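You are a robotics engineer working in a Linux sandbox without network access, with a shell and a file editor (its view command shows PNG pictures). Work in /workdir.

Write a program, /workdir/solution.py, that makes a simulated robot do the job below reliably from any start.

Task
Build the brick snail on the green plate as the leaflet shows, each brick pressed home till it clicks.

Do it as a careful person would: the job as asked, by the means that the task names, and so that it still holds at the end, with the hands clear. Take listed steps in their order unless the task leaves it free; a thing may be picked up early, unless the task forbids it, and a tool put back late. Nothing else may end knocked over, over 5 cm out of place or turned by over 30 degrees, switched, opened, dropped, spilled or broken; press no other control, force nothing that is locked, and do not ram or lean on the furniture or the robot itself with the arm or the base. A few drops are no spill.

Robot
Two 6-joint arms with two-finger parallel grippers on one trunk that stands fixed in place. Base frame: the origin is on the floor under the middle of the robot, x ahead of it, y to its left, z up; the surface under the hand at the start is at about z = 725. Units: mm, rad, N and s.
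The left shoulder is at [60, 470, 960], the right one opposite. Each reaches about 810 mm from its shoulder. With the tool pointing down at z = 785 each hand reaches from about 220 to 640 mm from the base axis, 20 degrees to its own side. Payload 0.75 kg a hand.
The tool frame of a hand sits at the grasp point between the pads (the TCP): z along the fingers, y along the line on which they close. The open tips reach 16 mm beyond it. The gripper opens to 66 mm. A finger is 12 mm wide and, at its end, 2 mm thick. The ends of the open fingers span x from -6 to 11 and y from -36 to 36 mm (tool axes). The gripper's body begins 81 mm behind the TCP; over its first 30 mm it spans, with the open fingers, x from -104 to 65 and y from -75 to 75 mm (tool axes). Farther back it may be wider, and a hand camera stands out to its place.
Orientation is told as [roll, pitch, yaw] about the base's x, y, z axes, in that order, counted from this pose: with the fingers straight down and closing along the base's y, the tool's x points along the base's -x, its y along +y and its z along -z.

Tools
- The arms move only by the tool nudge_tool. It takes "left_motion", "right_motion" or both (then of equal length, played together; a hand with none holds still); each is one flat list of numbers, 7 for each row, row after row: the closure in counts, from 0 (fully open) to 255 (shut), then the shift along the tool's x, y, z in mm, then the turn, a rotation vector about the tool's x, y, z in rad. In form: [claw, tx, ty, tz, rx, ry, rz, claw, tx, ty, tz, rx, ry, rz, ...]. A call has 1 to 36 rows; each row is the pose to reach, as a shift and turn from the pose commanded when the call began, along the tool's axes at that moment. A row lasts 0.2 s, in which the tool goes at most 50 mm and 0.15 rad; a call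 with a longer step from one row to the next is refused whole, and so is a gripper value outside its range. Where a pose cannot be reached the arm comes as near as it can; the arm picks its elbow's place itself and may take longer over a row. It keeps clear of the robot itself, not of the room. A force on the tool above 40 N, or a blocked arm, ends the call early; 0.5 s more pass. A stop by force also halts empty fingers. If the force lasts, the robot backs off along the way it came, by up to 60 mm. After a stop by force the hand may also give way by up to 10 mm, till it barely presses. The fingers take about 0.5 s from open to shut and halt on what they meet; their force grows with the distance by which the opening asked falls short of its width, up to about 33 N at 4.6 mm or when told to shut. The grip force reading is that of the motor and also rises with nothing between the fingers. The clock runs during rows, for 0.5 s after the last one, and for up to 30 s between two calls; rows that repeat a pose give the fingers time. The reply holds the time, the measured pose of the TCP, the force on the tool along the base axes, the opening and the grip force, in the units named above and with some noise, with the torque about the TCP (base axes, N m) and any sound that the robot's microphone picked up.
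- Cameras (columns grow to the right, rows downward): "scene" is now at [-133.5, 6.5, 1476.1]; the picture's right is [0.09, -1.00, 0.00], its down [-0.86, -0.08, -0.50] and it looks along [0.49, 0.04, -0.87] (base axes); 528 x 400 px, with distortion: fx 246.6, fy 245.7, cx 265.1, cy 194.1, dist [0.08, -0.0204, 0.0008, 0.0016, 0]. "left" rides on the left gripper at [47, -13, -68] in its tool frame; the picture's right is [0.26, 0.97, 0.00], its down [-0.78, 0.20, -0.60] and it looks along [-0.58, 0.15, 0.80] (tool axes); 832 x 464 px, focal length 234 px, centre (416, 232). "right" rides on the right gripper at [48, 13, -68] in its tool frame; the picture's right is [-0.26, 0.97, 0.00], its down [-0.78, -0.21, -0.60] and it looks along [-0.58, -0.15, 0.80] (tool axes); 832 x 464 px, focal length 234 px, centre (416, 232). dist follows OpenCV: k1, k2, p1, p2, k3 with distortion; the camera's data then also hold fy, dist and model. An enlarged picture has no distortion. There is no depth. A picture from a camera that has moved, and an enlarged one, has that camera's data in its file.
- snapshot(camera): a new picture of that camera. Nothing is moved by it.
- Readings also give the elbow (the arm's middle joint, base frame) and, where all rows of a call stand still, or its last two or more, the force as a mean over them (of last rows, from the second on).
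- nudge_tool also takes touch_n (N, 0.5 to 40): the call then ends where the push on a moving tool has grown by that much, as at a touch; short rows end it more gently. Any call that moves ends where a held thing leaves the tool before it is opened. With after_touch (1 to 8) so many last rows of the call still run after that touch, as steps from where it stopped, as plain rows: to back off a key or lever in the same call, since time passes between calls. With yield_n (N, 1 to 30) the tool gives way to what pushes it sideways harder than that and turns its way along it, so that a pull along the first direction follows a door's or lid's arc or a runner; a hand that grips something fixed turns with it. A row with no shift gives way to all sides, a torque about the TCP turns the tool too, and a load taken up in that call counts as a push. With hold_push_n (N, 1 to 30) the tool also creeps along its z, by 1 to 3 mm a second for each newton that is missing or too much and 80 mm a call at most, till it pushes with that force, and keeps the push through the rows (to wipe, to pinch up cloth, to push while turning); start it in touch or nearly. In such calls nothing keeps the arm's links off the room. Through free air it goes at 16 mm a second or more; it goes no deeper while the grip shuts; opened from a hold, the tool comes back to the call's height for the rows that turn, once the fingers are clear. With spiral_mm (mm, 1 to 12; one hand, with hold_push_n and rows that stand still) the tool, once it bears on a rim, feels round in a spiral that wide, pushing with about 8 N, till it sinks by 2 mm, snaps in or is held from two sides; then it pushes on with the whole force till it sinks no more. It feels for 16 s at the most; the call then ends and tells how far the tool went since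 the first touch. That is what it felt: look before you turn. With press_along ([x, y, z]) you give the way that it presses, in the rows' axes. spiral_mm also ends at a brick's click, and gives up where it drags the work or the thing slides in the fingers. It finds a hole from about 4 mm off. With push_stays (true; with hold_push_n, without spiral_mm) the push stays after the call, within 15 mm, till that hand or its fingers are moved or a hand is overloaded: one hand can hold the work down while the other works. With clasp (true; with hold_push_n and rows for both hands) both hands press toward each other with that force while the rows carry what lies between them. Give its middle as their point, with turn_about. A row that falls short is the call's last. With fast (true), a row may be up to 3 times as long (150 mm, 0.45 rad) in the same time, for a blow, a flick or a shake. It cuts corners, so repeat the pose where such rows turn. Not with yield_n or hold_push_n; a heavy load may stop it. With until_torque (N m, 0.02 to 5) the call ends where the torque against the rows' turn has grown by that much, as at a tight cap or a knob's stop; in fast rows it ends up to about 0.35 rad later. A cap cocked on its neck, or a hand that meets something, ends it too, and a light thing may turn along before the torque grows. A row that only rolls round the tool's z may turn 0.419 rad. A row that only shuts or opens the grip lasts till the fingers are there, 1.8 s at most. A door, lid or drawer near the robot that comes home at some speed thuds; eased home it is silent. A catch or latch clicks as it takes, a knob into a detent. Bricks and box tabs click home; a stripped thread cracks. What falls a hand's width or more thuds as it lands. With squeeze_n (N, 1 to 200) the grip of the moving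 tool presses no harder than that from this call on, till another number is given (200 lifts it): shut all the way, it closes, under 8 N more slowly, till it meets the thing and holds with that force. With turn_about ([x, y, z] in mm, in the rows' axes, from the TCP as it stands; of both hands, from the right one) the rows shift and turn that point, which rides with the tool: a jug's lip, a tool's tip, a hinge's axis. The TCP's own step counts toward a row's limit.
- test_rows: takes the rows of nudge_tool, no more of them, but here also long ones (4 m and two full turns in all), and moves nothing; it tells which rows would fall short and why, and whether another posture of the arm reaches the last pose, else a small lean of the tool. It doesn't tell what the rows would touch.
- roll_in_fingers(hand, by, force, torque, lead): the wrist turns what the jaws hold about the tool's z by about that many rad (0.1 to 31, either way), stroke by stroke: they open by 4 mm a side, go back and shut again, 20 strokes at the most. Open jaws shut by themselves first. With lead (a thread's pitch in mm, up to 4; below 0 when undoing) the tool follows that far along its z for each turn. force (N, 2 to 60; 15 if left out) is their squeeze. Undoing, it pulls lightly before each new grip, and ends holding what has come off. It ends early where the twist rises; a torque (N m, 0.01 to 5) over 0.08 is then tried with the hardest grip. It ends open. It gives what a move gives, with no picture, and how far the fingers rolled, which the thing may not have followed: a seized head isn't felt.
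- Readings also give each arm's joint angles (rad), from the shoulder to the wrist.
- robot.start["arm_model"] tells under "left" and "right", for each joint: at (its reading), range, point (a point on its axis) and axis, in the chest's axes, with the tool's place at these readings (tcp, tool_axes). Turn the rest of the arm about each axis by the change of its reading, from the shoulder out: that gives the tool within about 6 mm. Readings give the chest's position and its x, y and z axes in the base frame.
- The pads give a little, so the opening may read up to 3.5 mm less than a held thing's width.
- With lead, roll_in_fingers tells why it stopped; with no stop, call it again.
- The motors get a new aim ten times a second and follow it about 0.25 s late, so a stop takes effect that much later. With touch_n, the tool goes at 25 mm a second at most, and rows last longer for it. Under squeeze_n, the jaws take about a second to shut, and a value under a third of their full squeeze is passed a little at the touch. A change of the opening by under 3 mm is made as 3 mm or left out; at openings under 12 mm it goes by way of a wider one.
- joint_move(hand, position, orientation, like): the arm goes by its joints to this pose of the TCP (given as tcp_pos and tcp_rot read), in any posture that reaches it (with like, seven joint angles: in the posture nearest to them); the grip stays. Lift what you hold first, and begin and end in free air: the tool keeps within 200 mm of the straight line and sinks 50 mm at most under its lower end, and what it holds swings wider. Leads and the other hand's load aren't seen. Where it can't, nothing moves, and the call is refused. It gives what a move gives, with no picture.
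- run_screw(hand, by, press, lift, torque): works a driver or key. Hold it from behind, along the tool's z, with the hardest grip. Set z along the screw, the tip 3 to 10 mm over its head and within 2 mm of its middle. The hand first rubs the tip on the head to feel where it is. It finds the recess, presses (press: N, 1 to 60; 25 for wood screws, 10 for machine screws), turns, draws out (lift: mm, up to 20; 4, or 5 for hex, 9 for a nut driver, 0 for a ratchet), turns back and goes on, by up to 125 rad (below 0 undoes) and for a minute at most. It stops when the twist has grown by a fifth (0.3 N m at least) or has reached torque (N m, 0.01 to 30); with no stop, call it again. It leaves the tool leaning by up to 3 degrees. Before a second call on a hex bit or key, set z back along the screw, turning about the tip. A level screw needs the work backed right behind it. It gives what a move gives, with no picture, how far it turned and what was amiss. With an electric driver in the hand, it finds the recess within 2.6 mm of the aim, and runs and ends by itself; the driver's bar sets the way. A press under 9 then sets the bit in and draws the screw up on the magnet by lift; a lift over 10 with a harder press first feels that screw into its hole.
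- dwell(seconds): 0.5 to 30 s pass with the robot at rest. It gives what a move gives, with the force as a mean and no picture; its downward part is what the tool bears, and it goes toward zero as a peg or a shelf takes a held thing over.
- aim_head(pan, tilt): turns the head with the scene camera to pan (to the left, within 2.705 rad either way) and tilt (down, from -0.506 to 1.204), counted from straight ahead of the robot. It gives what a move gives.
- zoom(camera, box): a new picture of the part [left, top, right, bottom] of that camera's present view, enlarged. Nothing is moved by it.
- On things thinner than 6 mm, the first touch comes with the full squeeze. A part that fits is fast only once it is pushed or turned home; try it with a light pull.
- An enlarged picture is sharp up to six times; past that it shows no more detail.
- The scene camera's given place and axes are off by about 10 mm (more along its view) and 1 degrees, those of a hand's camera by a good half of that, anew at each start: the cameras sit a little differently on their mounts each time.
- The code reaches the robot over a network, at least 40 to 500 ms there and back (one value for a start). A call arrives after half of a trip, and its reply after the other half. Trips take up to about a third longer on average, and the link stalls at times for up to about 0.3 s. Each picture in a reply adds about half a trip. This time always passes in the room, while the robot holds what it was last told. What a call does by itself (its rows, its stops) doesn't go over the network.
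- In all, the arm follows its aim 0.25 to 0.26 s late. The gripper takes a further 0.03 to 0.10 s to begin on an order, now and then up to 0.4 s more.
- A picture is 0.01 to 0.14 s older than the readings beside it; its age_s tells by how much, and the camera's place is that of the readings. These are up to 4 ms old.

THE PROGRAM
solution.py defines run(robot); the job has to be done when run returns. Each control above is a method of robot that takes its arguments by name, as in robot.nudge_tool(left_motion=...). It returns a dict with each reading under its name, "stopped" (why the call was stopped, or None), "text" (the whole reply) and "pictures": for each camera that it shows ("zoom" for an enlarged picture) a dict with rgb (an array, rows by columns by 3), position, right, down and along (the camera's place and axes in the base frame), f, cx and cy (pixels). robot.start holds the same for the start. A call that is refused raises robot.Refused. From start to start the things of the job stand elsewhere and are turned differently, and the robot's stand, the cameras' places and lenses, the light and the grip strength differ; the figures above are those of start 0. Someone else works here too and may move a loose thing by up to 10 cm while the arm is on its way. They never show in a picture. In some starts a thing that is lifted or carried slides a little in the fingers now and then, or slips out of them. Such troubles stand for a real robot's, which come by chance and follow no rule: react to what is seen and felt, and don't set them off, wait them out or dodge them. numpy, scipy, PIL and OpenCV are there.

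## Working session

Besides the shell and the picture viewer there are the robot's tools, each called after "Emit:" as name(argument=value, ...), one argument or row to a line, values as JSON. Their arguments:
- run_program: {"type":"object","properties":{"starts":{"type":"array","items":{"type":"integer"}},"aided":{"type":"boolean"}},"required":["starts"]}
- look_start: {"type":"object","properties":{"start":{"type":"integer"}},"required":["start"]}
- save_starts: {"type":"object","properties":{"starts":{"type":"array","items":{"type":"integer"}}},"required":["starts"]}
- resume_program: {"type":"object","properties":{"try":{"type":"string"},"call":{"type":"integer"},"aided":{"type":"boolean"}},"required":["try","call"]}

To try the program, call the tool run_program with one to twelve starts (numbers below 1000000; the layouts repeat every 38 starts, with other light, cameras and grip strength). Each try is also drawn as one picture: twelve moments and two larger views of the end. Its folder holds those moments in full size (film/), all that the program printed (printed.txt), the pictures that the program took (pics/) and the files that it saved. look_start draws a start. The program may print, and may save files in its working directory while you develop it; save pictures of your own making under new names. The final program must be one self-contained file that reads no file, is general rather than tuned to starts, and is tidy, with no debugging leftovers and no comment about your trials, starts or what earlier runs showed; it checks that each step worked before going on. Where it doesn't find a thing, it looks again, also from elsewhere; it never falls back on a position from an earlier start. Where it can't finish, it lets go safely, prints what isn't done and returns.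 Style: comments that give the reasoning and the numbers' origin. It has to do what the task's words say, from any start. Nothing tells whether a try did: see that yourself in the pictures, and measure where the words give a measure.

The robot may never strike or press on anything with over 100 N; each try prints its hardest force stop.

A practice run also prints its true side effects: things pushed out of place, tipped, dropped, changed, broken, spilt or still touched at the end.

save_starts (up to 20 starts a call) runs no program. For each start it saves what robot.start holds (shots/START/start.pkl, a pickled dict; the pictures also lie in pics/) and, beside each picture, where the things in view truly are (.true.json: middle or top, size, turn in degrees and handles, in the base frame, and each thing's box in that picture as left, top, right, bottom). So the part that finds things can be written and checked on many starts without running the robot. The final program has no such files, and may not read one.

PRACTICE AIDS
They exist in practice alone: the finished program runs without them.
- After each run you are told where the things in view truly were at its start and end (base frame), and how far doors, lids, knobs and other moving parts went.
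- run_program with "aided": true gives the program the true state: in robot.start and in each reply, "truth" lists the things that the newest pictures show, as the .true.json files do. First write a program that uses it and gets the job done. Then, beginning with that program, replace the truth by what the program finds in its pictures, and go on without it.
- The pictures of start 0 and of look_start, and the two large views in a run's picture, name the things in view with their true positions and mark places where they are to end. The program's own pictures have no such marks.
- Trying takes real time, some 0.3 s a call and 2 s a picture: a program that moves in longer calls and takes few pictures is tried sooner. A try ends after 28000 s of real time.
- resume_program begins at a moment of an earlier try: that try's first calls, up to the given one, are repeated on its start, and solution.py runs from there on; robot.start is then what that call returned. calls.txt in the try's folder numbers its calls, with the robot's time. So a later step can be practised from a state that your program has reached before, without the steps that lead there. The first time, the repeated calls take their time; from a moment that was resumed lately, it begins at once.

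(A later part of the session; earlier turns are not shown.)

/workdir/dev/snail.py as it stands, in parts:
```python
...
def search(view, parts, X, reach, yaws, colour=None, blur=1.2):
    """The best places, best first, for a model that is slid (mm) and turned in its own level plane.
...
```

Emit:
run_program(
  starts=[0,2,4,6,8,10,12,14],
  aided=true,
)

```text
start 0: the program ran to its end; ended at 1187 s after 985 calls; force stops 0; side effects: none; picture: runs/019_start0/film.png
truly, at the start (base frame, mm): green base plate middle [343.0, -115.0, 730.0], turned -167.0 degrees; yellow two-by-four brick middle [226.0, -302.0, 742.0], turned -80.0 degrees; yellow two-by-four brick middle [267.0, 310.0, 737.0], turned 5.0 degrees; red two-by-four brick middle [356.0, 299.0, 737.0], turned 178.0 degrees; orange two-by-two sloped brick middle [291.0, -343.0, 742.0], turned -83.0 degrees; orange two-by-two sloped brick middle [402.0, 117.0, 742.0], turned -90.0 degrees; red two-by-two building tile middle [285.0, -277.0, 733.0], turned -82.0 degrees; yellow two-by-two brick middle [334.0, 114.0, 742.0], turned 96.0 degrees; yellow two-by-two brick middle [235.0, -381.0, 742.0], turned 97.0 degrees; black round brick middle [382.0, 206.0, 742.0], turned -92.0 degrees; black round brick middle [417.0, 202.0, 742.0], turned 36.0 degrees; white brick tray middle [345.0, 147.0, 732.0], turned -88.0 degrees; grey brick tray middle [300.0, -315.0, 732.0], turned -83.0 degrees; brick snail leaflet middle [707.0, -209.0, 858.0], turned -86.0 degrees
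truly, at the end (base frame, mm): green base plate middle [337.0, -127.0, 730.0], turned -169.0 degrees; yellow two-by-four brick middle [369.0, -121.0, 743.0], turned 11.0 degrees; yellow two-by-four brick middle [306.0, -133.0, 743.0], turned 11.0 degrees; red two-by-four brick middle [322.0, -130.0, 762.0], turned -169.0 degrees; orange two-by-two sloped brick middle [306.0, -133.0, 782.0], turned -169.0 degrees; orange two-by-two sloped brick middle [337.0, -127.0, 782.0], turned 11.0 degrees; red two-by-two building tile middle [322.0, -130.0, 792.0], turned 101.0 degrees; yellow two-by-two brick middle [384.0, -118.0, 762.0], turned -79.0 degrees; yellow two-by-two brick middle [384.0, -118.0, 781.0], turned -169.0 degrees; black round brick middle [394.0, -124.0, 801.0], turned 8.0 degrees; black round brick middle [391.0, -108.0, 801.0], turned -14.0 degrees; grey brick tray middle [300.0, -315.0, 732.0], turned -83.0 degrees; white brick tray middle [345.0, 147.0, 732.0], turned -88.0 degrees
0.62  0.21 -0.2  -0.03 -0.  ] 4.8 14.4
[977 1177s]   LANDED True
[978 1178s] TEXT ['heard: click']
[978 1178s]      push 13 [-1.7  -0.89 -0.39 -0.31  0.09 -0.  ] 13.8 14.4
[979 1179s]      push 4 [-1.82 -0.88 -0.39 -0.52  0.39 -0.  ] 5.8 14.4
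[983 1183s]   inspect 0.77 0.75 -0.030385088397366644
[983 1183s] BUILT 10 home 10
The snail is built.
[984 1187s] END real 2035 ALL TEN RIGHT
                                                                                                                                                                                                                                                                                                                                                                                                                                                                                                                                                                                                                                                                                                                                                                                                                                                                                                                                                                                                                                                                                                                                                                                                                                                                                                                                                                                                                                                                                                                                                                                                                                                                                                                                                                                                                                                                                                                                                                                                                                                                                                                                                                                    ALL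 TEN RIGHT

start 2: the program ran to its end; ended at 1891 s after 1405 calls; force stops 1, the hardest at 48 N; side effects: none; picture: runs/019_start2/film.png
truly, at the start (base frame, mm): green base plate middle [446.0, 74.0, 730.0], turned 174.0 degrees; yellow two-by-four brick middle [326.0, -139.0, 742.0], turned -86.0 degrees; yellow two-by-four brick middle [417.0, 460.0, 737.0], turned 6.0 degrees; red two-by-four brick middle [316.0, 448.0, 737.0], turned 177.0 degrees; orange two-by-two sloped brick middle [386.0, -188.0, 742.0], turned -89.0 degrees; orange two-by-two sloped brick middle [547.0, 365.0, 737.0], turned 43.0 degrees; red two-by-two building tile middle [388.0, -121.0, 733.0], turned -88.0 degrees; yellow two-by-two brick middle [384.0, 264.0, 742.0], turned 92.0 degrees; yellow two-by-two brick middle [326.0, -219.0, 742.0], turned 91.0 degrees; black round brick middle [478.0, 436.0, 737.0], turned 91.0 degrees; black round brick middle [314.0, 312.0, 742.0], turned -76.0 degrees; grey brick tray middle [398.0, -160.0, 732.0], turned -89.0 degrees; white brick tray middle [397.0, 296.0, 732.0], turned -92.0 degrees
truly, at the end (base frame, mm): 
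 the tool passed its limit at 48 N (the readings are from after the stop); the commanded pose is now the measured one']
After 5 bricks: stopped in row 1 (left hand): the force on the tool passed its limit at 48 N (the readings are from after the stop); the commanded pose is now the measured one
Not done: red tile, yellow square, yellow square, black round, black round
[1404 1890s] END real 3404

start 4: the program ran to its end; ended at 713 s after 648 calls; force stops 0; side effects: none; picture: runs/019_start4/film.png
truly, at the start (base frame, mm): green base plate middle [319.0, 79.0, 730.0], turned 129.0 degrees; yellow two-by-four brick middle [313.0, -147.0, 742.0], turned -78.0 degrees; yellow two-by-four brick middle [426.0, 356.0, 742.0], turned 66.0 degrees; red two-by-four brick middle [301.0, 488.0, 737.0], turned -79.0 degrees; orange two-by-two sloped brick middle [380.0, -187.0, 742.0], turned -81.0 degrees; orange two-by-two sloped brick middle [549.0, 434.0, 737.0], turned 16.0 degrees; red two-by-two building tile middle [372.0, -121.0, 733.0], turned -80.0 degrees; yellow two-by-two brick middle [389.0, 282.0, 742.0], turned 94.0 degrees; yellow two-by-two brick middle [325.0, -227.0, 742.0], turned 99.0 degrees; black round brick middle [269.0, 346.0, 737.0], turned 42.0 degrees; black round brick middle [424.0, 442.0, 737.0], turned -157.0 degrees; white brick tray middle [400.0, 315.0, 732.0], turned -90.0 degrees; grey brick tray middle [388.0, -159.0, 732.0], turned -81.0 degrees; brick snail leaflet middle [739.0, 117.0, 858.0], turned -70.0 degrees
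truly, at the end (base frame, mm): green base plate middle [316.0, 86.0, 730.0], turned 130.0 degrees; yellow two-by-four brick middle [295.0, 110.0, 743.0], turned -50.0 degrees; yellow two-by-four brick middle [336.0, 61.0, 743.0], turned 130.0 degrees; red two-by-four brick middle [326.0, 74.0, 762.0], turned 130.0 degrees; orange two-by-two sloped brick middle [316.0, 86.0, 782.0], turned 130.0 degrees; orange two-by-two sloped brick middle [336.0, 61.0, 782.0], turned -50.0 degrees; red two-by-two building tile middle [326.0, 74.0, 792.0], turned -140.0 degrees; yellow two-by-two brick middle [284.0, 122.0, 762.0], turned 40.0 degrees; yellow two-by-two brick middle [284.0, 122.0, 782.0], turned 40.0 degrees; black round brick middle [285.0, 134.0, 801.0], turned -100.0 degrees; black round brick middle [273.0, 123.0, 801.0], turned 63.0 degrees; white brick tray middle [400.0, 315.0, 732.0], turned -90.0 degrees; grey brick tray middle [387.0, -155.0, 732.0], turned -81.0 degrees
e
[636 698s] TEXT ['heard: click']
[636 698s]      push 13 [ 0.98  0.2  -0.04  0.06  0.12 -0.  ] 14.8 14.3
[637 699s]      push 4 [ 1.01 -0.07  0.06  0.06  0.12 -0.  ] 9.7 14.3
[638 700s]      push 3 [ 0.95 -0.14  0.18 -0.06  0.18 -0.  ] 3.9 14.3
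[642 703s]   inspect 0.74 0.71 -0.14588092375039707
[642 703s] BUILT 10 home 10
The snail is built.
[647 713s] END real 1091 ALL TEN RIGHT
                                                                                                                                                                                                                                                                                                                                                                                                                                                                                                                                                                                                                                                                                                                                                                                                                                                                                                                                                                                                                                                                                                                                                                                                                                                                                                                                                                                                                                                                                                                                                                                                                                                                                                                                                                                                                                                                                                                                                                                                                                                                                                                                                                                    ALL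 TEN RIGHT

start 6: the program ran to its end; ended at 853 s after 591 calls; force stops 0; side effects: none; picture: runs/019_start6/film.png
truly, at the start (base frame, mm): green base plate middle [382.0, -72.0, 730.0], turned 87.0 degrees; yellow two-by-four brick middle [309.0, -314.0, 742.0], turned -67.0 degrees; yellow two-by-four brick middle [319.0, 321.0, 737.0], turned 47.0 degrees; red two-by-four brick middle [406.0, 306.0, 737.0], turned 138.0 degrees; orange two-by-two sloped brick middle [382.0, -341.0, 742.0], turned -70.0 degrees; orange two-by-two sloped brick middle [551.0, 183.0, 737.0], turned 50.0 degrees; red two-by-two building tile middle [362.0, -277.0, 733.0], turned -69.0 degrees; yellow two-by-two brick middle [382.0, 118.0, 742.0], turned 97.0 degrees; yellow two-by-two brick middle [335.0, -390.0, 742.0], turned 109.0 degrees; black round brick middle [445.0, 228.0, 742.0], turned -59.0 degrees; black round brick middle [445.0, 182.0, 742.0], turned 131.0 degrees; white brick tray middle [392.0, 151.0, 732.0], turned -87.0 degrees; grey brick tray middle [385.0, -311.0, 732.0], turned -70.0 degrees
truly, at the end (base frame, mm): green base plate middle [458.0, -62.0, 730.0], turned 80.0 degrees; yellow two-by-four brick middle [464.0, -31.0, 743.0], turned 80.0 degrees; yellow two-by-four brick middle [453.0, -94.0, 743.0], turned 80.0 degrees; red two-by-four brick middle [461.0, -46.0, 762.0], turned -100.0 degrees; orange two-by-two sloped brick middle [464.0, -31.0, 782.0], turned 80.0 degrees; orange two-by-two sloped brick middle [427.0, -27.0, 747.0], turned -82.0 degrees; red two-by-two building tile middle [362.0, -277.0, 733.0], turned -69.0 degrees; yellow two-by-two brick middle [382.0, 118.0, 742.0], turned 97.0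 degrees; yellow two-by-two brick middle [335.0, -390.0, 742.0], turned 109.0 degrees; black round brick middle [445.0, 228.0, 742.0], turned -59.0 degrees; black round brick middle [445.0, 182.0, 742.0], turned 131.0 degrees; grey brick tray middle [385.0, -312.0, 732.0], turned -71.0 degrees; white brick tray middle [392.0, 151.0, 732.0], turned -87.0 degrees
ge slope, red tile, yellow square, yellow square, black round, black round
[590 845s] END real 1355 WRONG [('orange', 0, 0), ('red two-by-two', -16, 0), ('yellow two-by-two', 48, 0), ('yellow two-by-two', 48, 0), ('black', 56, -8), ('black', 56, 8)]
                                                                                                                                                                                                                                                                                                                                                                                                                                                                                                                                                                                                                                                                                                                                                                                                                                                                                                                                                                                                                                                                                                                                                                                                                                                                                                                                                                                                                                                                                                                                                                                                                                                                                                                                                                                                                                                          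                                                                                                                                                                                                                                                                                                                          WRONG [('orange', 0, 0), ('red two-by-two', -16, 0), ('yellow two-by-two', 48, 0), ('yellow two-by-two', 48, 0), ('black', 56, -8), ('black', 56, 8)]

start 8: the program ran to its end; ended at 1329 s after 1030 calls; force stops 0; side effects: none; picture: runs/019_start8/film.png
truly, at the start (base frame, mm): green base plate middle [404.0, -129.0, 730.0], turned -96.0 degrees; yellow two-by-four brick middle [328.0, -343.0, 742.0], turned -87.0 degrees; yellow two-by-four brick middle [480.0, 153.0, 742.0], turned 99.0 degrees; red two-by-four brick middle [405.0, 280.0, 737.0], turned 134.0 degrees; orange two-by-two sloped brick middle [388.0, -392.0, 742.0], turned -90.0 degrees; orange two-by-two sloped brick middle [553.0, 77.0, 737.0], turned 7.0 degrees; red two-by-two building tile middle [390.0, -325.0, 733.0], turned -89.0 degrees; yellow two-by-two brick middle [389.0, 82.0, 742.0], turned 94.0 degrees; yellow two-by-two brick middle [327.0, -423.0, 742.0], turned 90.0 degrees; black round brick middle [273.0, 228.0, 737.0], turned -47.0 degrees; black round brick middle [315.0, 279.0, 737.0], turned 175.0 degrees; grey brick tray middle [400.0, -365.0, 732.0], turned -90.0 degrees; white brick tray middle [400.0, 115.0, 732.0], turned -90.0 degrees
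truly, at the end (base frame, mm): green base plate middle [394.0, -142.0, 730.0], turned -95.0 degrees; yellow two-by-four brick middle [391.0, -174.0, 743.0], turned -95.0 degrees; yellow two-by-four brick middle [397.0, -110.0, 743.0], turned -95.0 degrees; red two-by-four brick middle [393.0, -158.0, 762.0], turned -95.0 degrees; orange two-by-two sloped brick middle [391.0, -174.0, 782.0], turned -95.0 degrees; orange two-by-two sloped brick middle [394.0, -142.0, 782.0], turned 85.0 degrees; red two-by-two building tile middle [393.0, -158.0, 792.0], turned -5.0 degrees; yellow two-by-two brick middle [398.0, -94.0, 782.0], turned 175.0 degrees; yellow two-by-two brick middle [398.0, -94.0, 762.0], turned -5.0 degrees; black round brick middle [391.0, -86.0, 801.0], turned -163.0 degrees; black round brick middle [407.0, -87.0, 801.0], turned -78.0 degrees; grey brick tray middle [400.0, -365.0, 732.0], turned -90.0 degrees
1   0.13  3.51 -0.1  -0.08 -0.  ] F 2.4 plate [ 391.4 -143.6  724.5    0.1    0.4   85.1] H [-2.4  0.2 21. ]
[1023 1319s] TEXT ['heard: click']
[1023 1319s]      push 8 [-0.43 -0.04  0.21  0.06  0.38 -0.  ] 4.7 14.6
[1023 1319s]   LANDED True
[1027 1323s]   inspect 0.69 0.73 -0.297491868315106
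[1027 1323s] BUILT 10 home 10
The snail is built.
[1029 1329s] END real 2050 ALL TEN RIGHT
                                                                                                                                                                                                                                                                                                                                                                                                                                                                                                                                                                                                                                                                                                                                                                                                                                                                                                                                                                                                                                                                                                                                                                                                                                                                                                                                                                                                                                                                                                                                                                                                                                                                                                                                                                                                                                                                                                                                                                                                                                                                                                                                                                                    ALL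 TEN RIGHT

start 10: the program ran to its end; ended at 1459 s after 1076 calls; force stops 0; side effects: none; picture: runs/019_start10/film.png
truly, at the start (base frame, mm): green base plate middle [354.0, 60.0, 730.0], turned -169.0 degrees; yellow two-by-four brick middle [285.0, -223.0, 742.0], turned -70.0 degrees; yellow two-by-four brick middle [393.0, 314.0, 742.0], turned -87.0 degrees; red two-by-four brick middle [465.0, 410.0, 737.0], turned 97.0 degrees; orange two-by-two sloped brick middle [357.0, -253.0, 742.0], turned -73.0 degrees; orange two-by-two sloped brick middle [475.0, 190.0, 742.0], turned -3.0 degrees; red two-by-two building tile middle [340.0, -188.0, 733.0], turned -72.0 degrees; yellow two-by-two brick middle [389.0, 232.0, 742.0], turned 94.0 degrees; yellow two-by-two brick middle [308.0, -300.0, 742.0], turned 107.0 degrees; black round brick middle [483.0, 313.0, 742.0], turned -50.0 degrees; black round brick middle [338.0, 275.0, 742.0], turned 157.0 degrees; grey brick tray middle [361.0, -224.0, 732.0], turned -73.0 degrees; white brick tray middle [400.0, 265.0, 732.0], turned -90.0 degrees
truly, at the end (base frame, mm): green base plate middle [356.0, 85.0, 730.0], turned -170.0 degrees; yellow two-by-four brick middle [324.0, 79.0, 743.0], turned 10.0 degrees; red two-by-four brick middle [372.0, 88.0, 762.0], turned -170.0 degrees; orange two-by-two sloped brick middle [356.0, 85.0, 782.0], turned -170.0 degrees; orange two-by-two sloped brick middle [387.0, 91.0, 782.0], turned 10.0 degrees; red two-by-two building tile middle [372.0, 88.0, 792.0], turned 10.0 degrees; yellow two-by-two brick middle [309.0, 77.0, 762.0], turned -169.0 degrees; yellow two-by-two brick middle [309.0, 77.0, 782.0], turned -170.0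 degrees; black round brick middle [299.0, 83.0, 801.0], turned -131.0 degrees; black round brick middle [302.0, 67.0, 801.0], turned 77.0 degrees; white brick tray middle [403.0, 263.0, 732.0], turned -90.0 degrees; grey brick tray middle [359.0, -219.0, 732.0], turned -73.0 degrees
 0.69 -0.54 -0.05 -0.  ] 5.0 14.4
[1068 1448s]   LANDED True
[1069 1450s] TEXT ['heard: click']
[1069 1450s]      push 13 [ 0.02  0.13  0.26 -0.31 -0.16 -0.  ] 19.5 14.4
[1070 1451s]      push 7 [ 0.17  0.37  0.05 -0.42 -0.16 -0.  ] 3.9 14.4
[1074 1454s]   inspect 0.85 0.82 0.39781484572887393
[1074 1454s] BUILT 10 home 10
The snail is built.
[1075 1458s] END real 2307 ALL TEN RIGHT
                                                                                                                                                                                                                                                                                                                                                                                                                                                                                                                                                                                                                                                                                                                                                                                                                                                                                                                                                                                                                                                                                                                                                                                                                                                                                                                                                                                                                                                                                                                                                                                                                                                                                                                                                                                                 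                                                                                                                                                                                                                                                                                                                                                                                   ALL TEN RIGHT

start 12: the program ran to its end; ended at 1763 s after 1067 calls; force stops 0; side effects: none; picture: runs/019_start12/film.png
truly, at the start (base frame, mm): green base plate middle [452.0, -101.0, 730.0], turned -36.0 degrees; yellow two-by-four brick middle [303.0, -341.0, 742.0], turned -86.0 degrees; yellow two-by-four brick middle [353.0, 270.0, 737.0], turned -40.0 degrees; red two-by-four brick middle [458.0, 260.0, 737.0], turned -3.0 degrees; orange two-by-two sloped brick middle [363.0, -390.0, 742.0], turned -90.0 degrees; orange two-by-two sloped brick middle [461.0, 58.0, 742.0], turned 37.0 degrees; red two-by-two building tile middle [365.0, -323.0, 733.0], turned -88.0 degrees; yellow two-by-two brick middle [389.0, 82.0, 742.0], turned 94.0 degrees; yellow two-by-two brick middle [303.0, -421.0, 742.0], turned 90.0 degrees; black round brick middle [273.0, 121.0, 737.0], turned 72.0 degrees; black round brick middle [289.0, 266.0, 737.0], turned -101.0 degrees; grey brick tray middle [375.0, -363.0, 732.0], turned -90.0 degrees; white brick tray middle [400.0, 115.0, 732.0], turned -90.0 degrees; brick snail leaflet middle [705.0, -145.0, 858.0], turned -97.0 degrees
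truly, at the end (base frame, mm): green base plate middle [447.0, -109.0, 730.0], turned -35.0 degrees; yellow two-by-four brick middle [474.0, -127.0, 743.0], turned -35.0 degrees; yellow two-by-four brick middle [421.0, -91.0, 743.0], turned -35.0 degrees; red two-by-four brick middle [460.0, -118.0, 762.0], turned 145.0 degrees; orange two-by-two sloped brick middle [474.0, -127.0, 782.0], turned -35.0 degrees; orange two-by-two sloped brick middle [447.0, -109.0, 782.0], turned 145.0 degrees; red two-by-two building tile middle [461.0, -118.0, 792.0], turned -125.0 degrees; yellow two-by-two brick middle [408.0, -82.0, 782.0], turned 55.0 degrees; yellow two-by-two brick middle [408.0, -82.0, 762.0], turned -125.0 degrees; black round brick middle [406.0, -70.0, 801.0], turned -91.0 degrees; grey brick tray middle [375.0, -362.0, 732.0], turned -90.0 degrees
'rob', 706, -73, 728, 0.4, 'tilt 0')]
[1065 1760s] LIE [('black round brick', [406, -70, 801], 2)]
[1065 1760s] PLAN none round black [('round', 'black', [706.0, -73.0, 728.0], 0.4)]
[1065 1760s] PLAN none round black [('round', 'black', [706.0, -73.0, 728.0], 0.4)]
After 9 bricks: none is to be had
Not done: black round
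[1066 1763s] END real 3331 WRONG [('black', 56, 8)]
                                                                                                                                                                                                                                                                                                                                                                                                                                                                                                                                                                                                                                                                                                                                                                                                                                                                                                                                                                                                                                                                                                                                                                                                                                                                                                                                                                                                                                                                                                                                                                                                                                                                                                                                                                                                                                                                                                                                                                                                                                                                                                                                                                                    WRONG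 [('black', 56, 8)]

start 14: the program ran to its end; ended at 2048 s after 1900 calls; force stops 0; side effects: none; picture: runs/019_start14/film.png
truly, at the start (base frame, mm): green base plate middle [377.0, 34.0, 730.0], turned 100.0 degrees; yellow two-by-four brick middle [333.0, -188.0, 742.0], turned -85.0 degrees; yellow two-by-four brick middle [347.0, 289.0, 742.0], turned -57.0 degrees; red two-by-four brick middle [475.0, 283.0, 742.0], turned 111.0 degrees; orange two-by-two sloped brick middle [394.0, -236.0, 742.0], turned -88.0 degrees; orange two-by-two sloped brick middle [627.0, 295.0, 737.0], turned 134.0 degrees; red two-by-two building tile middle [395.0, -169.0, 733.0], turned -87.0 degrees; yellow two-by-two brick middle [383.0, 214.0, 742.0], turned 95.0 degrees; yellow two-by-two brick middle [335.0, -268.0, 742.0], turned 91.0 degrees; black round brick middle [275.0, 443.0, 737.0], turned -135.0 degrees; black round brick middle [384.0, 381.0, 737.0], turned -38.0 degrees; grey brick tray middle [406.0, -208.0, 732.0], turned -88.0 degrees; white brick tray middle [394.0, 247.0, 732.0], turned -89.0 degrees; brick snail leaflet middle [740.0, -56.0, 858.0], turned -110.0 degrees
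truly, at the end (base frame, mm): 
-0.3  -0.  100.2] H [ 3.3 -0.3 20.7]
[1889 2030s]   sight 0.56 0.73 REL [-0.81  1.21 15.76  0.   -0.21 -0.12] F -4.2 plate [406.3   2.8 726.7  -0.3  -0.  100.2] H [ 3.3 -0.3 20.8]
[1889 2030s]   CAUGHT False
After 7 bricks: the brick doesn't find its studs
Not done: yellow square, black round, black round
[1891 2034s]   feel 0.57 square [-0.1 -0.  -0.3  0.  -0.1 -0. ]
[1899 2048s] END real 3938
```

```bash
cd /workdir && cat > dev/story.py <<'E'
"""story.py run [from to]: the mishaps of a staged run"""
import sys,re
lo,hi=(int(sys.argv[2]),int(sys.argv[3])) if len(sys.argv)>2 else (0,1e9); n=0; last=None; lastlook=None
for l in open(f'/workdir/runs/{sys.argv[1]}/printed.txt'):
    m=re.match(r'\[(\d+) ',l); n=int(m[1]) if m else n
    if not lo<=n<=hi: continue
    l=l.rstrip()
    if 'LIE' in l:
        k=re.sub(r"'[a-z\- ]+', ",'',l[l.index('LIE'):])
        if k!=last: print('    ',k[:150])
        last=k
    elif 'LOOKED' in l:
        k=l[l.index('] [',12):]
        if k!=lastlook: print(l[:190])
        lastlook=k
    elif re.search(r"DROP|^After|BUILT|Not done|fetched False|thud|stopped",l) or 'PLAN' in l and 'tilt' in l and 'tilt 0 >' not in l: print(re.sub(r'array|real \d+','',l)[:170])
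E
for s in 0 4 8 10; do echo == $s; python3 dev/story.py 019_start$s | grep -v BUILT; done
```

```text
== 0
[30 57s] LOOKED [ 234. -304.  730.] [('sqy', 229, -382, 730, 0.83, 'tilt 0'), ('loy', 220, -301, 731, 0.86, 'tilt 0'), ('loy', 266, 305, 726, 0.76, 'tilt 0'), ('sqy', 338, 114, 725, 0.76, 't
[160 174s] DROP carry long [318. -43. 817.] row 1 of 5
After 1 bricks: the brick has left the fingers
     LIE [([323, -3, 737], 0), ([313, -122, 743], 0), ([334, 114, 742], 0), ([235, -381, 742], 0)]
After 2 bricks: none is to be had
     LIE [([374, -107, 743], 0), ([312, -122, 743], 0), ([334, 114, 742], 0), ([235, -381, 742], 0)]
[303 343s] DROP carry slope [ 298. -239.  828.] row 5 of 13
After 3 bricks: the brick has left the fingers
     LIE [([337, -236, 736], 140), ([402, 117, 742], 0)]
[325 380s] LOOKED [ 345. -239.  728.] [('slo', 338, -239, 743, 0.81, 'tilt 137'), ('slo', 407, 116, 727, 0.8, 'tilt 0'), ('slo', 702, -113, 729, 0.43, 'tilt 0')]
[325 380s]   fetched False 66.0 0.74
[327 380s] PLAN slope orange right cost 44.6 at [ 338. -239.  743.] lean [-25.  31.] yaw 39 spot (([ 462., -240.,  738.]), 'tilt 137 > 57', ([  0., -40.])) 
[350 419s] LOOKED [ 462. -240.  730.] [('slo', 462, -239, 726, 0.75, 'tilt 0'), ('slo', 407, 116, 727, 0.8, 'tilt 0'), ('slo', 702, -113, 729, 0.43, 'tilt 0')]
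     LIE [([457, -239, 737], 0), ([402, 117, 742], 0)]
[643 727s] DROP carry square [276. -12. 865.] row 1 of 6
After 7 bricks: the brick has left the fingers
     LIE [([369, -110, 743], 0), ([307, -126, 743], 0), ([384, -107, 763], 1), ([259, -17, 737], 0)]
[704 812s] LOOKED [422. 202. 727.] [('rob', 302, -89, 728, 0.23, 'tilt 0'), ('rob', 716, 599, 727, 0.41, 'tilt 0'), ('rob', 386, 206, 727, 0.67, 'tilt 0'), ('rob', 288, -101, 727, 0.4, 'tilt
     LIE [([368, -112, 743], 0), ([306, -127, 743], 0), ([384, -108, 762], 0), ([384, -108, 782], 0)]
[704 812s]   fetched False 66.0 0.03
[857 995s] DROP carry round [272. -13. 877.] row 1 of 17
After 9 bricks: the brick has left the fingers
     LIE [([394, -114, 801], 1), ([264, -35, 733], 90)]
[885 1058s] LOOKED [265. -31. 730.] [('rob', 270, -23, 733, 0.69, 'tilt 92'), ('rob', 336, -76, 727, 0.2, 'tilt 0'), ('rob', 716, 599, 727, 0.4, 'tilt 0'), ('rob', 363, -73, 728, 0.22, 'tilt
[893 1068s] PLAN round black right cost 35.5 at [270. -23. 733.] lean [ 2. -1.] yaw 149 spot (([ 365., -262.,  736.]), 'tilt 92 > 47', ([43., -0.])) 
[921 1107s] LOOKED [ 365. -262.  730.] [('rob', 372, -247, 734, 0.67, 'tilt 93'), ('rob', 336, -76, 727, 0.2, 'tilt 0'), ('rob', 716, 599, 727, 0.4, 'tilt 0'), ('rob', 363, -73, 728, 0.22, '
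     LIE [([394, -114, 801], 1), ([362, -238, 738], 90)]
[923 1107s] PLAN round black right cost 25.4 at [ 372. -247.  734.] lean [-40.   0.] yaw 90 spot (([ 453., -240.,  727.]), 'tilt 93 > 13', ([  0., -40.])) 
== 4
[30 50s] LOOKED [441. 359. 727.] [('loy', 376, 367, 728, 0.85, 'tilt 0'), ('loy', 322, -149, 726, 0.76, 'tilt 0'), ('sqy', 402, 284, 727, 0.82, 'tilt 0'), ('sqy', 333, -229, 727, 0.76, 'tilt
[30 50s]   fetched False 66.0 0.73
[44 67s] DROP carry long [359. 295. 799.] row 4 of 19
After 0 bricks: the brick has left the fingers
     LIE [([313, -147, 742], 0), ([363, 312, 742], 0), ([389, 282, 742], 0), ([325, -227, 742], 0)]
After 0 bricks: the hand doesn't get to the brick
     LIE [([313, -147, 742], 0), ([363, 312, 742], 0), ([395, 277, 742], 0), ([325, -227, 742], 0)]
[131 166s] DROP carry long [295.  45. 823.] row 5 of 9
After 1 bricks: the brick has left the fingers
     LIE [([281, 2, 737], 0), ([340, 55, 743], 0), ([396, 276, 742], 0), ([325, -227, 742], 0)]
[243 282s] DROP carry slope [531. 406. 841.] row 2 of 14
After 3 bricks: the brick has left the fingers
     LIE [([380, -187, 742], 0), ([547, 427, 737], 0)]
== 8
[100 130s] DROP carry long [ 385. -140.  816.] row 9 of 13
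After 1 bricks: the brick has left the fingers
     LIE [([402, -160, 743], 0), ([344, -132, 742], 21), ([389, 82, 742], 0), ([327, -423, 742], 0)]
[118 158s] LOOKED [ 346. -135.  728.] [('loy', 352, -135, 733, 0.7, 'tilt 22'), ('sqy', 338, -430, 726, 0.76, 'tilt 0'), ('sqy', 393, 79, 727, 0.8, 'tilt 0')]
[118 158s]   fetched False 66.0 0.54
[118 158s] PLAN long yellow right cost 1.8 at [ 352. -135.  733.] lean [ -8. -21.] yaw 70 spot (([ 515., -195.,  726.]), 'tilt 22 > 2', ([0., 0.])) 
[215 275s] DROP carry long [330. -83. 821.] row 3 of 13
After 2 bricks: the brick has left the fingers
     LIE [([319, -72, 737], 0), ([390, -325, 733], 0)]
[281 355s] DROP land slope [ 416. -167.  845.] row 3 of 4
After 3 bricks: the brick has left the fingers
     LIE [([473, -148, 731], 140), ([553, 77, 737], 0)]
[304 395s] LOOKED [ 472. -151.  730.] [('slo', 477, -156, 739, 0.6, 'tilt 138'), ('slo', 551, 74, 727, 0.74, 'tilt 0')]
[307 395s] PLAN slope orange right cost 61.8 at [ 477. -156.  739.] lean [-20.   3.] yaw 84 spot (([ 290., -219.,  740.]), 'tilt 138 > 78', ([40., -0.])) 
[330 435s] LOOKED [ 290. -219.  730.] [('slo', 288, -220, 739, 0.72, 'tilt 137'), ('slo', 551, 74, 727, 0.74, 'tilt 0')]
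     LIE [([291, -214, 731], 140), ([553, 77, 737], 0)]
[332 435s] PLAN slope orange right cost 44.6 at [ 288. -220.  739.] lean [-40.   2.] yaw 90 spot (([ 494., -216.,  738.]), 'tilt 137 > 57', ([ 28., -28.])) 
[356 476s] LOOKED [ 494. -216.  730.] [('slo', 491, -221, 731, 0.66, 'tilt 68'), ('slo', 551, 74, 727, 0.74, 'tilt 0')]
     LIE [([494, -212, 737], 0), ([553, 77, 737], 0)]
[359 476s] PLAN slope orange right cost 10.3 at [ 491. -221.  731.] lean [-17.  11.] yaw 42 spot (([ 290., -211.,  727.]), 'tilt 68 > 8', ([40., -0.])) 
[367 493s] LOOKED [ 491. -221.  731.] [('slo', 498, -213, 727, 0.7, 'tilt 0'), ('slo', 551, 74, 727, 0.74, 'tilt 0')]
[367 493s]   fetched False 66.0 0.68
After 4 bricks: the hand doesn't get to the brick
     LIE [([398, -164, 782], 0), ([553, 77, 737], 0)]
[673 865s] DROP carry round [305. -38. 846.] row 2 of 7
After 8 bricks: the brick has left the fingers
     LIE [([273, 228, 737], 0), ([269, -39, 733], 90)]
[701 912s] LOOKED [ 171. -532.  730.] [('rob', 290, -318, 727, 0.21, 'tilt 0'), ('rob', 269, -39, 727, 0.47, 'tilt 0'), ('rob', 291, -410, 727, 0.25, 'tilt 0'), ('rob', 295, -354, 728, 0.11,
[705 923s] LOOKED [269. -39. 730.] [('rob', 270, -31, 738, 0.59, 'tilt 106'), ('rob', 290, -318, 727, 0.21, 'tilt 0'), ('rob', 291, -410, 727, 0.25, 'tilt 0'), ('rob', 295, -354, 728, 0.11, 
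[708 923s] PLAN round black right cost 35.1 at [270. -31. 738.] lean [18. -8.] yaw 69 spot (([ 402., -315.,  735.]), 'tilt 106 > 46', ([ 0., 40.])) 
[716 940s] LOOKED [270. -31. 738.] [('rob', 268, -30, 733, 0.63, 'tilt 94'), ('rob', 290, -318, 727, 0.21, 'tilt 0'), ('rob', 291, -410, 727, 0.25, 'tilt 0'), ('rob', 295, -354, 728, 0.11, '
[716 940s]   fetched False 66.0 0.71
[719 940s] PLAN round black right cost 26.5 at [268. -30. 733.] lean [19. -5.] yaw 74 spot (([ 400., -315.,  734.]), 'tilt 94 > 34', ([ 0., 40.])) 
[745 978s] LOOKED [ 400. -315.  730.] [('rob', 290, -318, 727, 0.21, 'tilt 0'), ('rob', 291, -410, 727, 0.25, 'tilt 0'), ('rob', 295, -354, 728, 0.11, 'tilt 0'), ('rob', 273, 223, 727, 0.7, 
     LIE [([273, 228, 737], 0), ([404, -311, 742], 0)]
[755 995s] LOOKED [ 413. -316.  727.] [('rob', 290, -289, 727, 0.19, 'tilt 0'), ('rob', 291, -355, 727, 0.19, 'tilt 0'), ('rob', 284, -399, 728, 0.27, 'tilt 0'), ('rob', 273, 223, 727, 0.71,
[755 995s]   fetched False 66.0 0.37
[950 1199s] DROP carry round [332. -50. 856.] row 11 of 21
[951 1204s] TEXT ['heard: thud']
After 9 bricks: the brick has left the fingers
     LIE [([329, -57, 737], 0), ([408, -83, 801], 0)]
[979 1250s] LOOKED [332. -62. 730.] [('rob', 295, -364, 728, 0.14, 'tilt 0'), ('rob', 290, -324, 727, 0.18, 'tilt 0'), ('rob', 332, -62, 727, 0.57, 'tilt 0'), ('rob', 170, -531, 728, 0.43, '
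[991 1280s] LOOKED [ 400. -142.  730.] [('rob', 330, -60, 725, 0.57, 'tilt 0'), ('rob', 295, -364, 728, 0.14, 'tilt 0'), ('rob', 290, -324, 727, 0.18, 'tilt 0'), ('rob', 170, -531, 728, 0.43
== 10
[100 127s] DROP land long [311.  63. 786.] row 2 of 3
After 1 bricks: the brick has left the fingers
     LIE [([312, 63, 747], 0), ([384, 67, 743], 0), ([389, 232, 742], 0), ([308, -300, 742], 0)]
[165 219s] DROP land long [380.  72. 810.] row 2 of 3
After 2 bricks: the brick has left the fingers
     LIE [([384, 67, 766], 0), ([340, -188, 733], 0)]
[266 329s] DROP carry slope [325.  66. 840.] row 7 of 8
After 3 bricks: the brick has left the fingers
     LIE [([357, -253, 742], 0), ([300, 20, 750], 101)]
[289 370s] LOOKED [ 391. -607.  730.] [('slo', 368, -256, 727, 0.81, 'tilt 0'), ('slo', 391, -607, 728, 0.47, 'tilt 0'), ('slo', 320, 16, 727, 0.42, 'tilt 0'), ('slo', 378, -607, 728, 0.2, '
[301 405s] LOOKED [ 368. -256.  730.] [('slo', 364, -257, 729, 0.79, 'tilt 0'), ('slo', 391, -607, 728, 0.47, 'tilt 0'), ('slo', 320, 16, 727, 0.42, 'tilt 0'), ('slo', 378, -607, 728, 0.2, '
[303 410s] LOOKED [ 230. -400.  730.] [('slo', 356, -253, 729, 0.79, 'tilt 0'), ('slo', 391, -607, 728, 0.47, 'tilt 0'), ('slo', 320, 16, 727, 0.42, 'tilt 0'), ('slo', 378, -607, 728, 0.2, '
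[319 454s] LOOKED [ 480. -200.  730.] [('slo', 364, -259, 729, 0.65, 'tilt 0'), ('slo', 391, -607, 728, 0.47, 'tilt 0'), ('slo', 320, 16, 727, 0.42, 'tilt 0'), ('slo', 378, -607, 728, 0.2, '
     LIE [([282, -57, 737], 0), ([300, 20, 750], 101)]
[357 510s] LOOKED [ 392. -608.  730.] [('slo', 292, -60, 727, 0.71, 'tilt 0'), ('slo', 392, -608, 728, 0.45, 'tilt 0'), ('slo', 321, 16, 727, 0.45, 'tilt 0')]
[360 516s] LOOKED [321.  16. 730.] [('slo', 292, -54, 726, 0.62, 'tilt 0'), ('slo', 392, -608, 728, 0.45, 'tilt 0'), ('slo', 321, 16, 727, 0.45, 'tilt 0')]
[365 527s] LOOKED [292. -60. 730.] [('slo', 287, -58, 724, 0.61, 'tilt 0'), ('slo', 304, 27, 727, 0.61, 'tilt 0'), ('slo', 392, -608, 728, 0.45, 'tilt 0')]
[371 549s] LOOKED [304.  27. 727.] [('slo', 292, -55, 726, 0.64, 'tilt 0'), ('slo', 392, -608, 728, 0.45, 'tilt 0')]
[371 549s]   fetched False 65.7 0.64
[379 566s] LOOKED [ 391. -607.  730.] [('slo', 292, -60, 727, 0.71, 'tilt 0'), ('slo', 391, -607, 728, 0.47, 'tilt 0'), ('slo', 321, 15, 727, 0.43, 'tilt 0'), ('slo', 375, -602, 727, 0.19, '
[382 572s] LOOKED [321.  15. 730.] [('slo', 313, 11, 751, 0.64, 'tilt 99'), ('slo', 292, -55, 726, 0.67, 'tilt 0'), ('slo', 391, -607, 728, 0.47, 'tilt 0'), ('slo', 375, -602, 727, 0.19, 'ti
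[384 572s] PLAN slope orange left cost 20.1 at [313.  11. 751.] lean [-39. -10.] yaw -72 spot (([413., 315., 735.]), 'tilt 99 > 19', ([ 0., 40.])) 
[496 699s] DROP carry slope [284. -39. 861.] row 3 of 21
[497 705s] TEXT ['heard: thud']
After 4 bricks: the brick has left the fingers
     LIE [([253, -15, 737], 0), ([382, 66, 782], 0)]
[585 816s] DROP carry tile [286. -50. 827.] row 0 of 21
After 5 bricks: the brick has left the fingers
     LIE [([365, 65, 762], 0), ([281, -56, 728], 0)]
[654 904s] DROP carry square [386. 173. 846.] row 11 of 21
After 6 bricks: the brick has left the fingers
     LIE [([317, 58, 743], 0), ([380, 70, 743], 0), ([391, 245, 746], 90), ([306, -293, 742], 0)]
[681 959s] LOOKED [405. 243. 730.] [('sqy', 406, 258, 745, 0.78, 'tilt 90'), ('sqy', 317, -296, 727, 0.78, 'tilt 0')]
[683 959s] PLAN square yellow left cost 11.7 at [406. 258. 745.] lean [40.  3.] yaw -87 spot (([423., 315., 733.]), 'tilt 90 > 10', ([  0., -40.])) 
After 6 bricks: the hand doesn't get to the brick
     LIE [([317, 58, 743], 0), ([379, 70, 743], 0), ([391, 245, 746], 90), ([306, -293, 742], 0)]
[717 1020s] LOOKED [415. 243. 730.] [('sqy', 405, 258, 745, 0.78, 'tilt 90'), ('sqy', 317, -296, 727, 0.78, 'tilt 0')]
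[719 1020s] PLAN square yellow left cost 12.6 at [405. 258. 745.] lean [40.  3.] yaw 93 spot (([427., 315., 733.]), 'tilt 90 > 10', ([ 0., 40.])) 
[809 1131s] DROP carry square [340.  12. 843.] row 20 of 21
After 7 bricks: the brick has left the fingers
     LIE [([315, 62, 743], 0), ([378, 73, 743], 0), ([299, 59, 762], 0), ([304, -7, 738], 176)]
[825 1165s] LOOKED [316. -10. 728.] [('sqy', 314, -9, 747, 0.71, 'tilt 174'), ('loy', 308, 250, 728, 0.11, 'tilt 0')]
[825 1165s]   fetched False 65.7 0.66
[827 1165s] PLAN square yellow left cost 75.5 at [314.  -9. 747.] lean [-40.   6.] yaw 83 spot (([385., 225., 747.]), 'tilt 174 > 94', ([  0., -40.])) 
[854 1210s] LOOKED [385. 225. 730.] [('sqy', 385, 228, 744, 0.73, 'tilt 90'), ('loy', 308, 250, 728, 0.11, 'tilt 0')]
     LIE [([327, 75, 743], 0), ([389, 87, 743], 0), ([311, 71, 762], 0), ([381, 227, 746], 90)]
[856 1210s] PLAN square yellow left cost 11.5 at [385. 228. 744.] lean [ 0. 40.] yaw -1 spot (([438., 255., 733.]), 'tilt 90 > 10', ([  0., -40.])) 
[1030 1397s] DROP carry round [349. 277. 873.] row 1 of 14
After 9 bricks: the brick has left the fingers
     LIE [([299, 83, 801], 1), ([346, 270, 742], 0)]
```

```bash
cd /workdir; for s in 6 12; do echo == $s; python3 dev/story.py 019_start$s | grep -v BUILT | cut -c1-170 | awk '!s[substr($0,index($0,"s]"))]++' | head -40; done
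```

```text
== 6
[37 63s] DROP carry long [ 370. -136.  797.] row 5 of 8
After 0 bricks: the brick has left the fingers
     LIE [([404, -174, 744], 163), ([319, 321, 737], 0), ([382, 118, 742], 0), ([335, -390, 742], 0)]
[51 93s] LOOKED [ 410. -167.  727.] [('loy', 404, -162, 754, 0.73, 'tilt 163'), ('loy', 321, 329, 727, 0.74, 'tilt 0'), ('sqy', 334, -386, 727, 0.79, 'tilt 0'), ('sqy', 3
[51 93s]   fetched False 65.8 0.79
[53 93s] PLAN long yellow right cost 62.3 at [ 404. -162.  754.] lean [40. -2.] yaw 87 spot (([ 315., -150.,  757.]), 'tilt 163 > 83', ([ 0., 40.])) 
[79 139s] LOOKED [ 315. -150.  730.] [('loy', 256, -144, 747, 0.69, 'tilt 178'), ('loy', 321, 329, 727, 0.74, 'tilt 0'), ('sqy', 334, -386, 727, 0.79, 'tilt 0'), ('sqy', 
     LIE [([257, -154, 740], 173), ([319, 321, 737], 0), ([382, 118, 742], 0), ([335, -391, 742], 0)]
[83 139s] PLAN long yellow right cost 76.0 at [ 256. -144.  747.] lean [-0. 40.] yaw 0 spot (([ 536., -225.,  760.]), 'tilt 178 > 102', ([  0., -40.])) 
[107 183s] LOOKED [ 536. -225.  730.] [('loy', 531, -229, 756, 0.73, 'tilt 90'), ('loy', 321, 329, 727, 0.74, 'tilt 0'), ('sqy', 334, -386, 727, 0.79, 'tilt 0'), ('sqy', 
     LIE [([541, -240, 757], 90), ([319, 321, 737], 0), ([382, 118, 742], 0), ([335, -391, 742], 0)]
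[108 183s] PLAN long yellow right cost 35.5 at [ 531. -229.  756.] lean [-0. -0.] yaw -92 spot (([ 305., -157.,  748.]), 'tilt 90 > 47', ([43., -0.])) 
[132 230s] LOOKED [ 305. -157.  730.] [('loy', 306, -154, 725, 0.8, 'tilt 0'), ('loy', 321, 329, 727, 0.74, 'tilt 0'), ('sqy', 334, -386, 727, 0.79, 'tilt 0'), ('sqy', 38
     LIE [([310, -163, 737], 0), ([319, 321, 737], 0), ([382, 118, 742], 0), ([335, -391, 742], 0)]
[337 477s] DROP carry long [ 455. -106.  815.] row 12 of 13
After 2 bricks: the brick has left the fingers
     LIE [([376, -90, 741], 90), ([362, -277, 733], 0)]
[355 514s] LOOKED [378. -82. 727.] [('lor', 364, -78, 740, 0.72, 'tilt 89'), ('tir', 361, -271, 728, 0.94, 'tilt 0')]
[355 514s]   fetched False 65.8 0.67
[356 514s] PLAN long red right cost 35.5 at [364. -78. 740.] lean [-0. -0.] yaw 78 spot (([ 305., -143.,  737.]), 'tilt 89 > 47', ([-43.,  -0.])) 
After 2 bricks: the hand doesn't get to the brick
[380 562s] LOOKED [378. -82. 727.] [('lor', 364, -78, 739, 0.72, 'tilt 89'), ('tir', 361, -271, 728, 0.94, 'tilt 0')]
[381 562s] PLAN long red right cost 36.1 at [364. -78. 739.] lean [19. -5.] yaw 78 spot (([ 305., -143.,  744.]), 'tilt 89 > 47', ([-43.,  -0.])) 
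[404 602s] LOOKED [ 305. -143.  730.] [('lor', 304, -138, 725, 0.83, 'tilt 0'), ('tir', 361, -271, 728, 0.94, 'tilt 0')]
     LIE [([306, -148, 737], 0), ([362, -277, 733], 0)]
[561 800s] DROP carry slope [450. -35. 834.] row 14 of 17
After 4 bricks: the brick has left the fingers
After 4 bricks: the plate isn't to be seen
Not done: orange slope, red tile, yellow square, yellow square, black round, black round
== 12
[179 258s] DROP carry long [315. -54. 799.] row 2 of 21
After 2 bricks: the brick has left the fingers
     LIE [([293, -50, 737], 0), ([365, -323, 733], 0)]
[404 523s] DROP carry tile [ 429. -207.  843.] row 12 of 21
[405 529s] TEXT ['heard: thud']
After 5 bricks: the brick has left the fingers
     LIE [([462, -117, 762], 0), ([424, -225, 728], 0)]
[531 705s] DROP carry square [336. -56. 842.] row 7 of 21
After 7 bricks: the brick has left the fingers
     LIE [([475, -126, 743], 0), ([423, -89, 743], 0), ([336, -66, 741], 90), ([410, -80, 762], 0)]
[560 772s] LOOKED [347. -66. 730.] [('sqy', 333, -61, 739, 0.83, 'tilt 90')]
[561 772s] PLAN square yellow right cost 23.6 at [333. -61. 739.] lean [13. 15.] yaw 141 spot (([ 392., -207.,  733.]), 'tilt 90 > 30', ([-28., -28.])) 
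[586 812s] LOOKED [ 392. -207.  730.] [('sqy', 402, -214, 725, 0.79, 'tilt 0')]
     LIE [([475, -126, 743], 0), ([423, -89, 743], 0), ([397, -210, 737], 0), ([410, -80, 762], 0)]
     LIE [([474, -126, 743], 0), ([422, -89, 743], 0), ([409, -80, 782], 1), ([409, -80, 762], 0)]
[633 882s] LOOKED [277. 119. 730.] [('rob', 277, 119, 727, 0.53, 'tilt 0'), ('rob', 292, 262, 727, 0.71, 'tilt 0'), ('rob', 705, -73, 727, 0.38, 'tilt 0'), ('rob', 403, -
[643 906s] LOOKED [292. 262. 730.] [('rob', 278, 125, 726, 0.59, 'tilt 0'), ('rob', 292, 262, 727, 0.71, 'tilt 0'), ('rob', 705, -73, 727, 0.38, 'tilt 0'), ('rob', 403, -
[681 958s] DROP carry round [388. -66. 854.] row 8 of 11
After 8 bricks: the brick has left the fingers
[683 964s] TEXT ['heard: thud, thud']
     LIE [([27, -168, 58], 0), ([289, 266, 737], 0)]
[708 1022s] LOOKED [706. -72. 730.] [('rob', 292, 262, 727, 0.7, 'tilt 0'), ('rob', 706, -72, 727, 0.41, 'tilt 0'), ('rob', 404, -52, 727, 0.2, 'tilt 0')]
     LIE [([289, 266, 737], 0)]
     LIE [([328, 48, 742], 0)]
[775 1150s] LOOKED [706. -73. 730.] [('rob', 335, 47, 727, 0.68, 'tilt 0'), ('rob', 706, -73, 728, 0.38, 'tilt 0'), ('rob', 403, -52, 727, 0.22, 'tilt 0')]
[779 1157s] LOOKED [ 453. -109.  730.] [('rob', 333, 49, 726, 0.72, 'tilt 0'), ('rob', 706, -73, 728, 0.38, 'tilt 0'), ('rob', 403, -52, 727, 0.22, 'tilt 0')]
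     LIE [([406, -70, 801], 2)]
[854 1290s] LOOKED [707. -73. 730.] [('rob', 707, -73, 727, 0.39, 'tilt 0')]
After 9 bricks: none is to be had
[900 1390s] LOOKED [706. -73. 730.] [('rob', 706, -73, 727, 0.41, 'tilt 0')]
[992 1596s] LOOKED [707. -73. 730.] [('rob', 707, -73, 728, 0.39, 'tilt 0')]
[1038 1704s] LOOKED [706. -73. 730.] [('rob', 706, -73, 728, 0.4, 'tilt 0')]
Not done: black round
```

```bash
cd /workdir; for s in 2 14; do echo == $s; python3 dev/story.py 019_start$s | grep -v BUILT | cut -c1-150 | awk '!s[substr($0,index($0,"s]"))]++' | tail -42; done
```

```text
== 2
[37 70s] DROP land long [491.  68. 787.] row 4 of 5
After 0 bricks: the brick has left the fingers
     LIE [([326, -139, 742], 0), ([478, 71, 747], 1), ([384, 264, 742], 0), ([326, -219, 742], 0)]
[204 304s] DROP carry long [417.  69. 817.] row 10 of 12
After 2 bricks: the brick has left the fingers
     LIE [([398, 147, 737], 0), ([388, -121, 733], 0)]
[319 463s] DROP carry slope [385.  75. 836.] row 10 of 11
After 3 bricks: the brick has left the fingers
     LIE [([386, -188, 742], 0), ([328, 166, 737], 0)]
[405 606s] DROP carry slope [350.  18. 835.] row 9 of 21
After 4 bricks: the brick has left the fingers
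     LIE [([253, 16, 731], 140), ([483, 73, 782], 0)]
[432 663s] LOOKED [254.  14. 728.] [('slo', 247, 12, 739, 0.79, 'tilt 137'), ('slo', 352, -562, 727, 0.34, 'tilt 0')]
[432 663s]   fetched False 65.8 0.78
[436 663s] PLAN slope orange left cost 44.6 at [247.  12. 739.] lean [-30.  27.] yaw -133 spot (([449., 324., 743.]), 'tilt 137 > 57', ([ 28., -28.]))
[463 720s] LOOKED [449. 324. 730.] [('slo', 454, 323, 729, 0.85, 'tilt 0'), ('slo', 352, -562, 727, 0.34, 'tilt 0')]
     LIE [([454, 319, 742], 0), ([483, 73, 782], 0)]
[576 883s] DROP land tile [463.  57. 838.] row 3 of 4
After 5 bricks: the brick has left the fingers
     LIE [([470, 74, 762], 0), ([338, 60, 728], 180)]
After 5 bricks: the brick doesn't find its studs
     LIE [([468, 76, 762], 0), ([324, 131, 733], 179)]
     LIE [([466, 73, 762], 0), ([318, 56, 731], 179)]
[1399 1878s] TEXT ['stopped in row 1 (left hand): the force on the tool passed its limit at 48 N (the readings are from after the stop); the commanded
After 5 bricks: stopped in row 1 (left hand): the force on the tool passed its limit at 48 N (the readings are from after the stop); the commanded pos
Not done: red tile, yellow square, yellow square, black round, black round
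== 14
[115 149s] DROP carry long [360.  58. 816.] row 9 of 13
After 1 bricks: the brick has left the fingers
     LIE [([331, 53, 747], 0), ([383, 2, 743], 0), ([383, 214, 742], 0), ([335, -268, 742], 0)]
[304 360s] DROP carry slope [453. 153. 856.] row 7 of 12
After 4 bricks: the brick has left the fingers
     LIE [([382, 0, 782], 0), ([444, 104, 741], 90)]
[327 405s] LOOKED [455. 107. 730.] [('slo', 453, 122, 742, 0.72, 'tilt 90'), ('slo', 446, -615, 728, 0.22, 'tilt 0')]
[328 405s] PLAN slope orange left cost 27.7 at [453. 122. 742.] lean [20.  0.] yaw 90 spot (([370., 285., 738.]), 'tilt 90 > 30', ([ 0., 40.])) 
[353 453s] LOOKED [370. 285. 730.] [('slo', 367, 282, 729, 0.82, 'tilt 0'), ('slo', 446, -615, 728, 0.22, 'tilt 0')]
     LIE [([382, 0, 782], 0), ([362, 278, 742], 0)]
[465 579s] DROP land tile [363.  12. 838.] row 3 of 4
After 5 bricks: the brick has left the fingers
     LIE [([380, 14, 762], 0), ([338, 192, 733], 0)]
After 5 bricks: the brick doesn't find its studs
     LIE [([384, 11, 762], 0), ([283, -9, 728], 0)]
[808 923s] DROP carry square [380. 201. 843.] row 2 of 15
After 6 bricks: the brick has left the fingers
     LIE [([374, 56, 743], 0), ([386, -7, 743], 0), ([402, 209, 742], 0), ([335, -268, 742], 0)]
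[927 1066s] DROP carry square [341.  38. 861.] row 8 of 14
After 7 bricks: the brick has left the fingers
     LIE [([373, 57, 743], 0), ([385, -5, 743], 0), ([370, 73, 762], 1), ([281, -14, 768], 0)]
[951 1108s] LOOKED [276. -37. 728.] [('sqy', 273, -33, 729, 0.75, 'tilt 0')]
[951 1108s]   fetched False 65.8 0.64
[962 1127s] LOOKED [273. -33. 729.] [('sqy', 273, -33, 730, 0.74, 'tilt 0')]
[962 1127s]   fetched False 65.8 0.63
[973 1145s] LOOKED [273. -33. 730.] [('sqy', 273, -33, 729, 0.74, 'tilt 0')]
After 7 bricks: the brick doesn't find its studs
     LIE [([378, 50, 743], 0), ([390, -13, 743], 0), ([375, 66, 762], 0), ([266, 74, 737], 179)]
     LIE [([384, 41, 743], 0), ([396, -22, 743], 0), ([381, 57, 762], 0), ([283, -8, 737], 179)]
After 7 bricks: the hand doesn't get to the brick
Not done: yellow square, black round, black round
```

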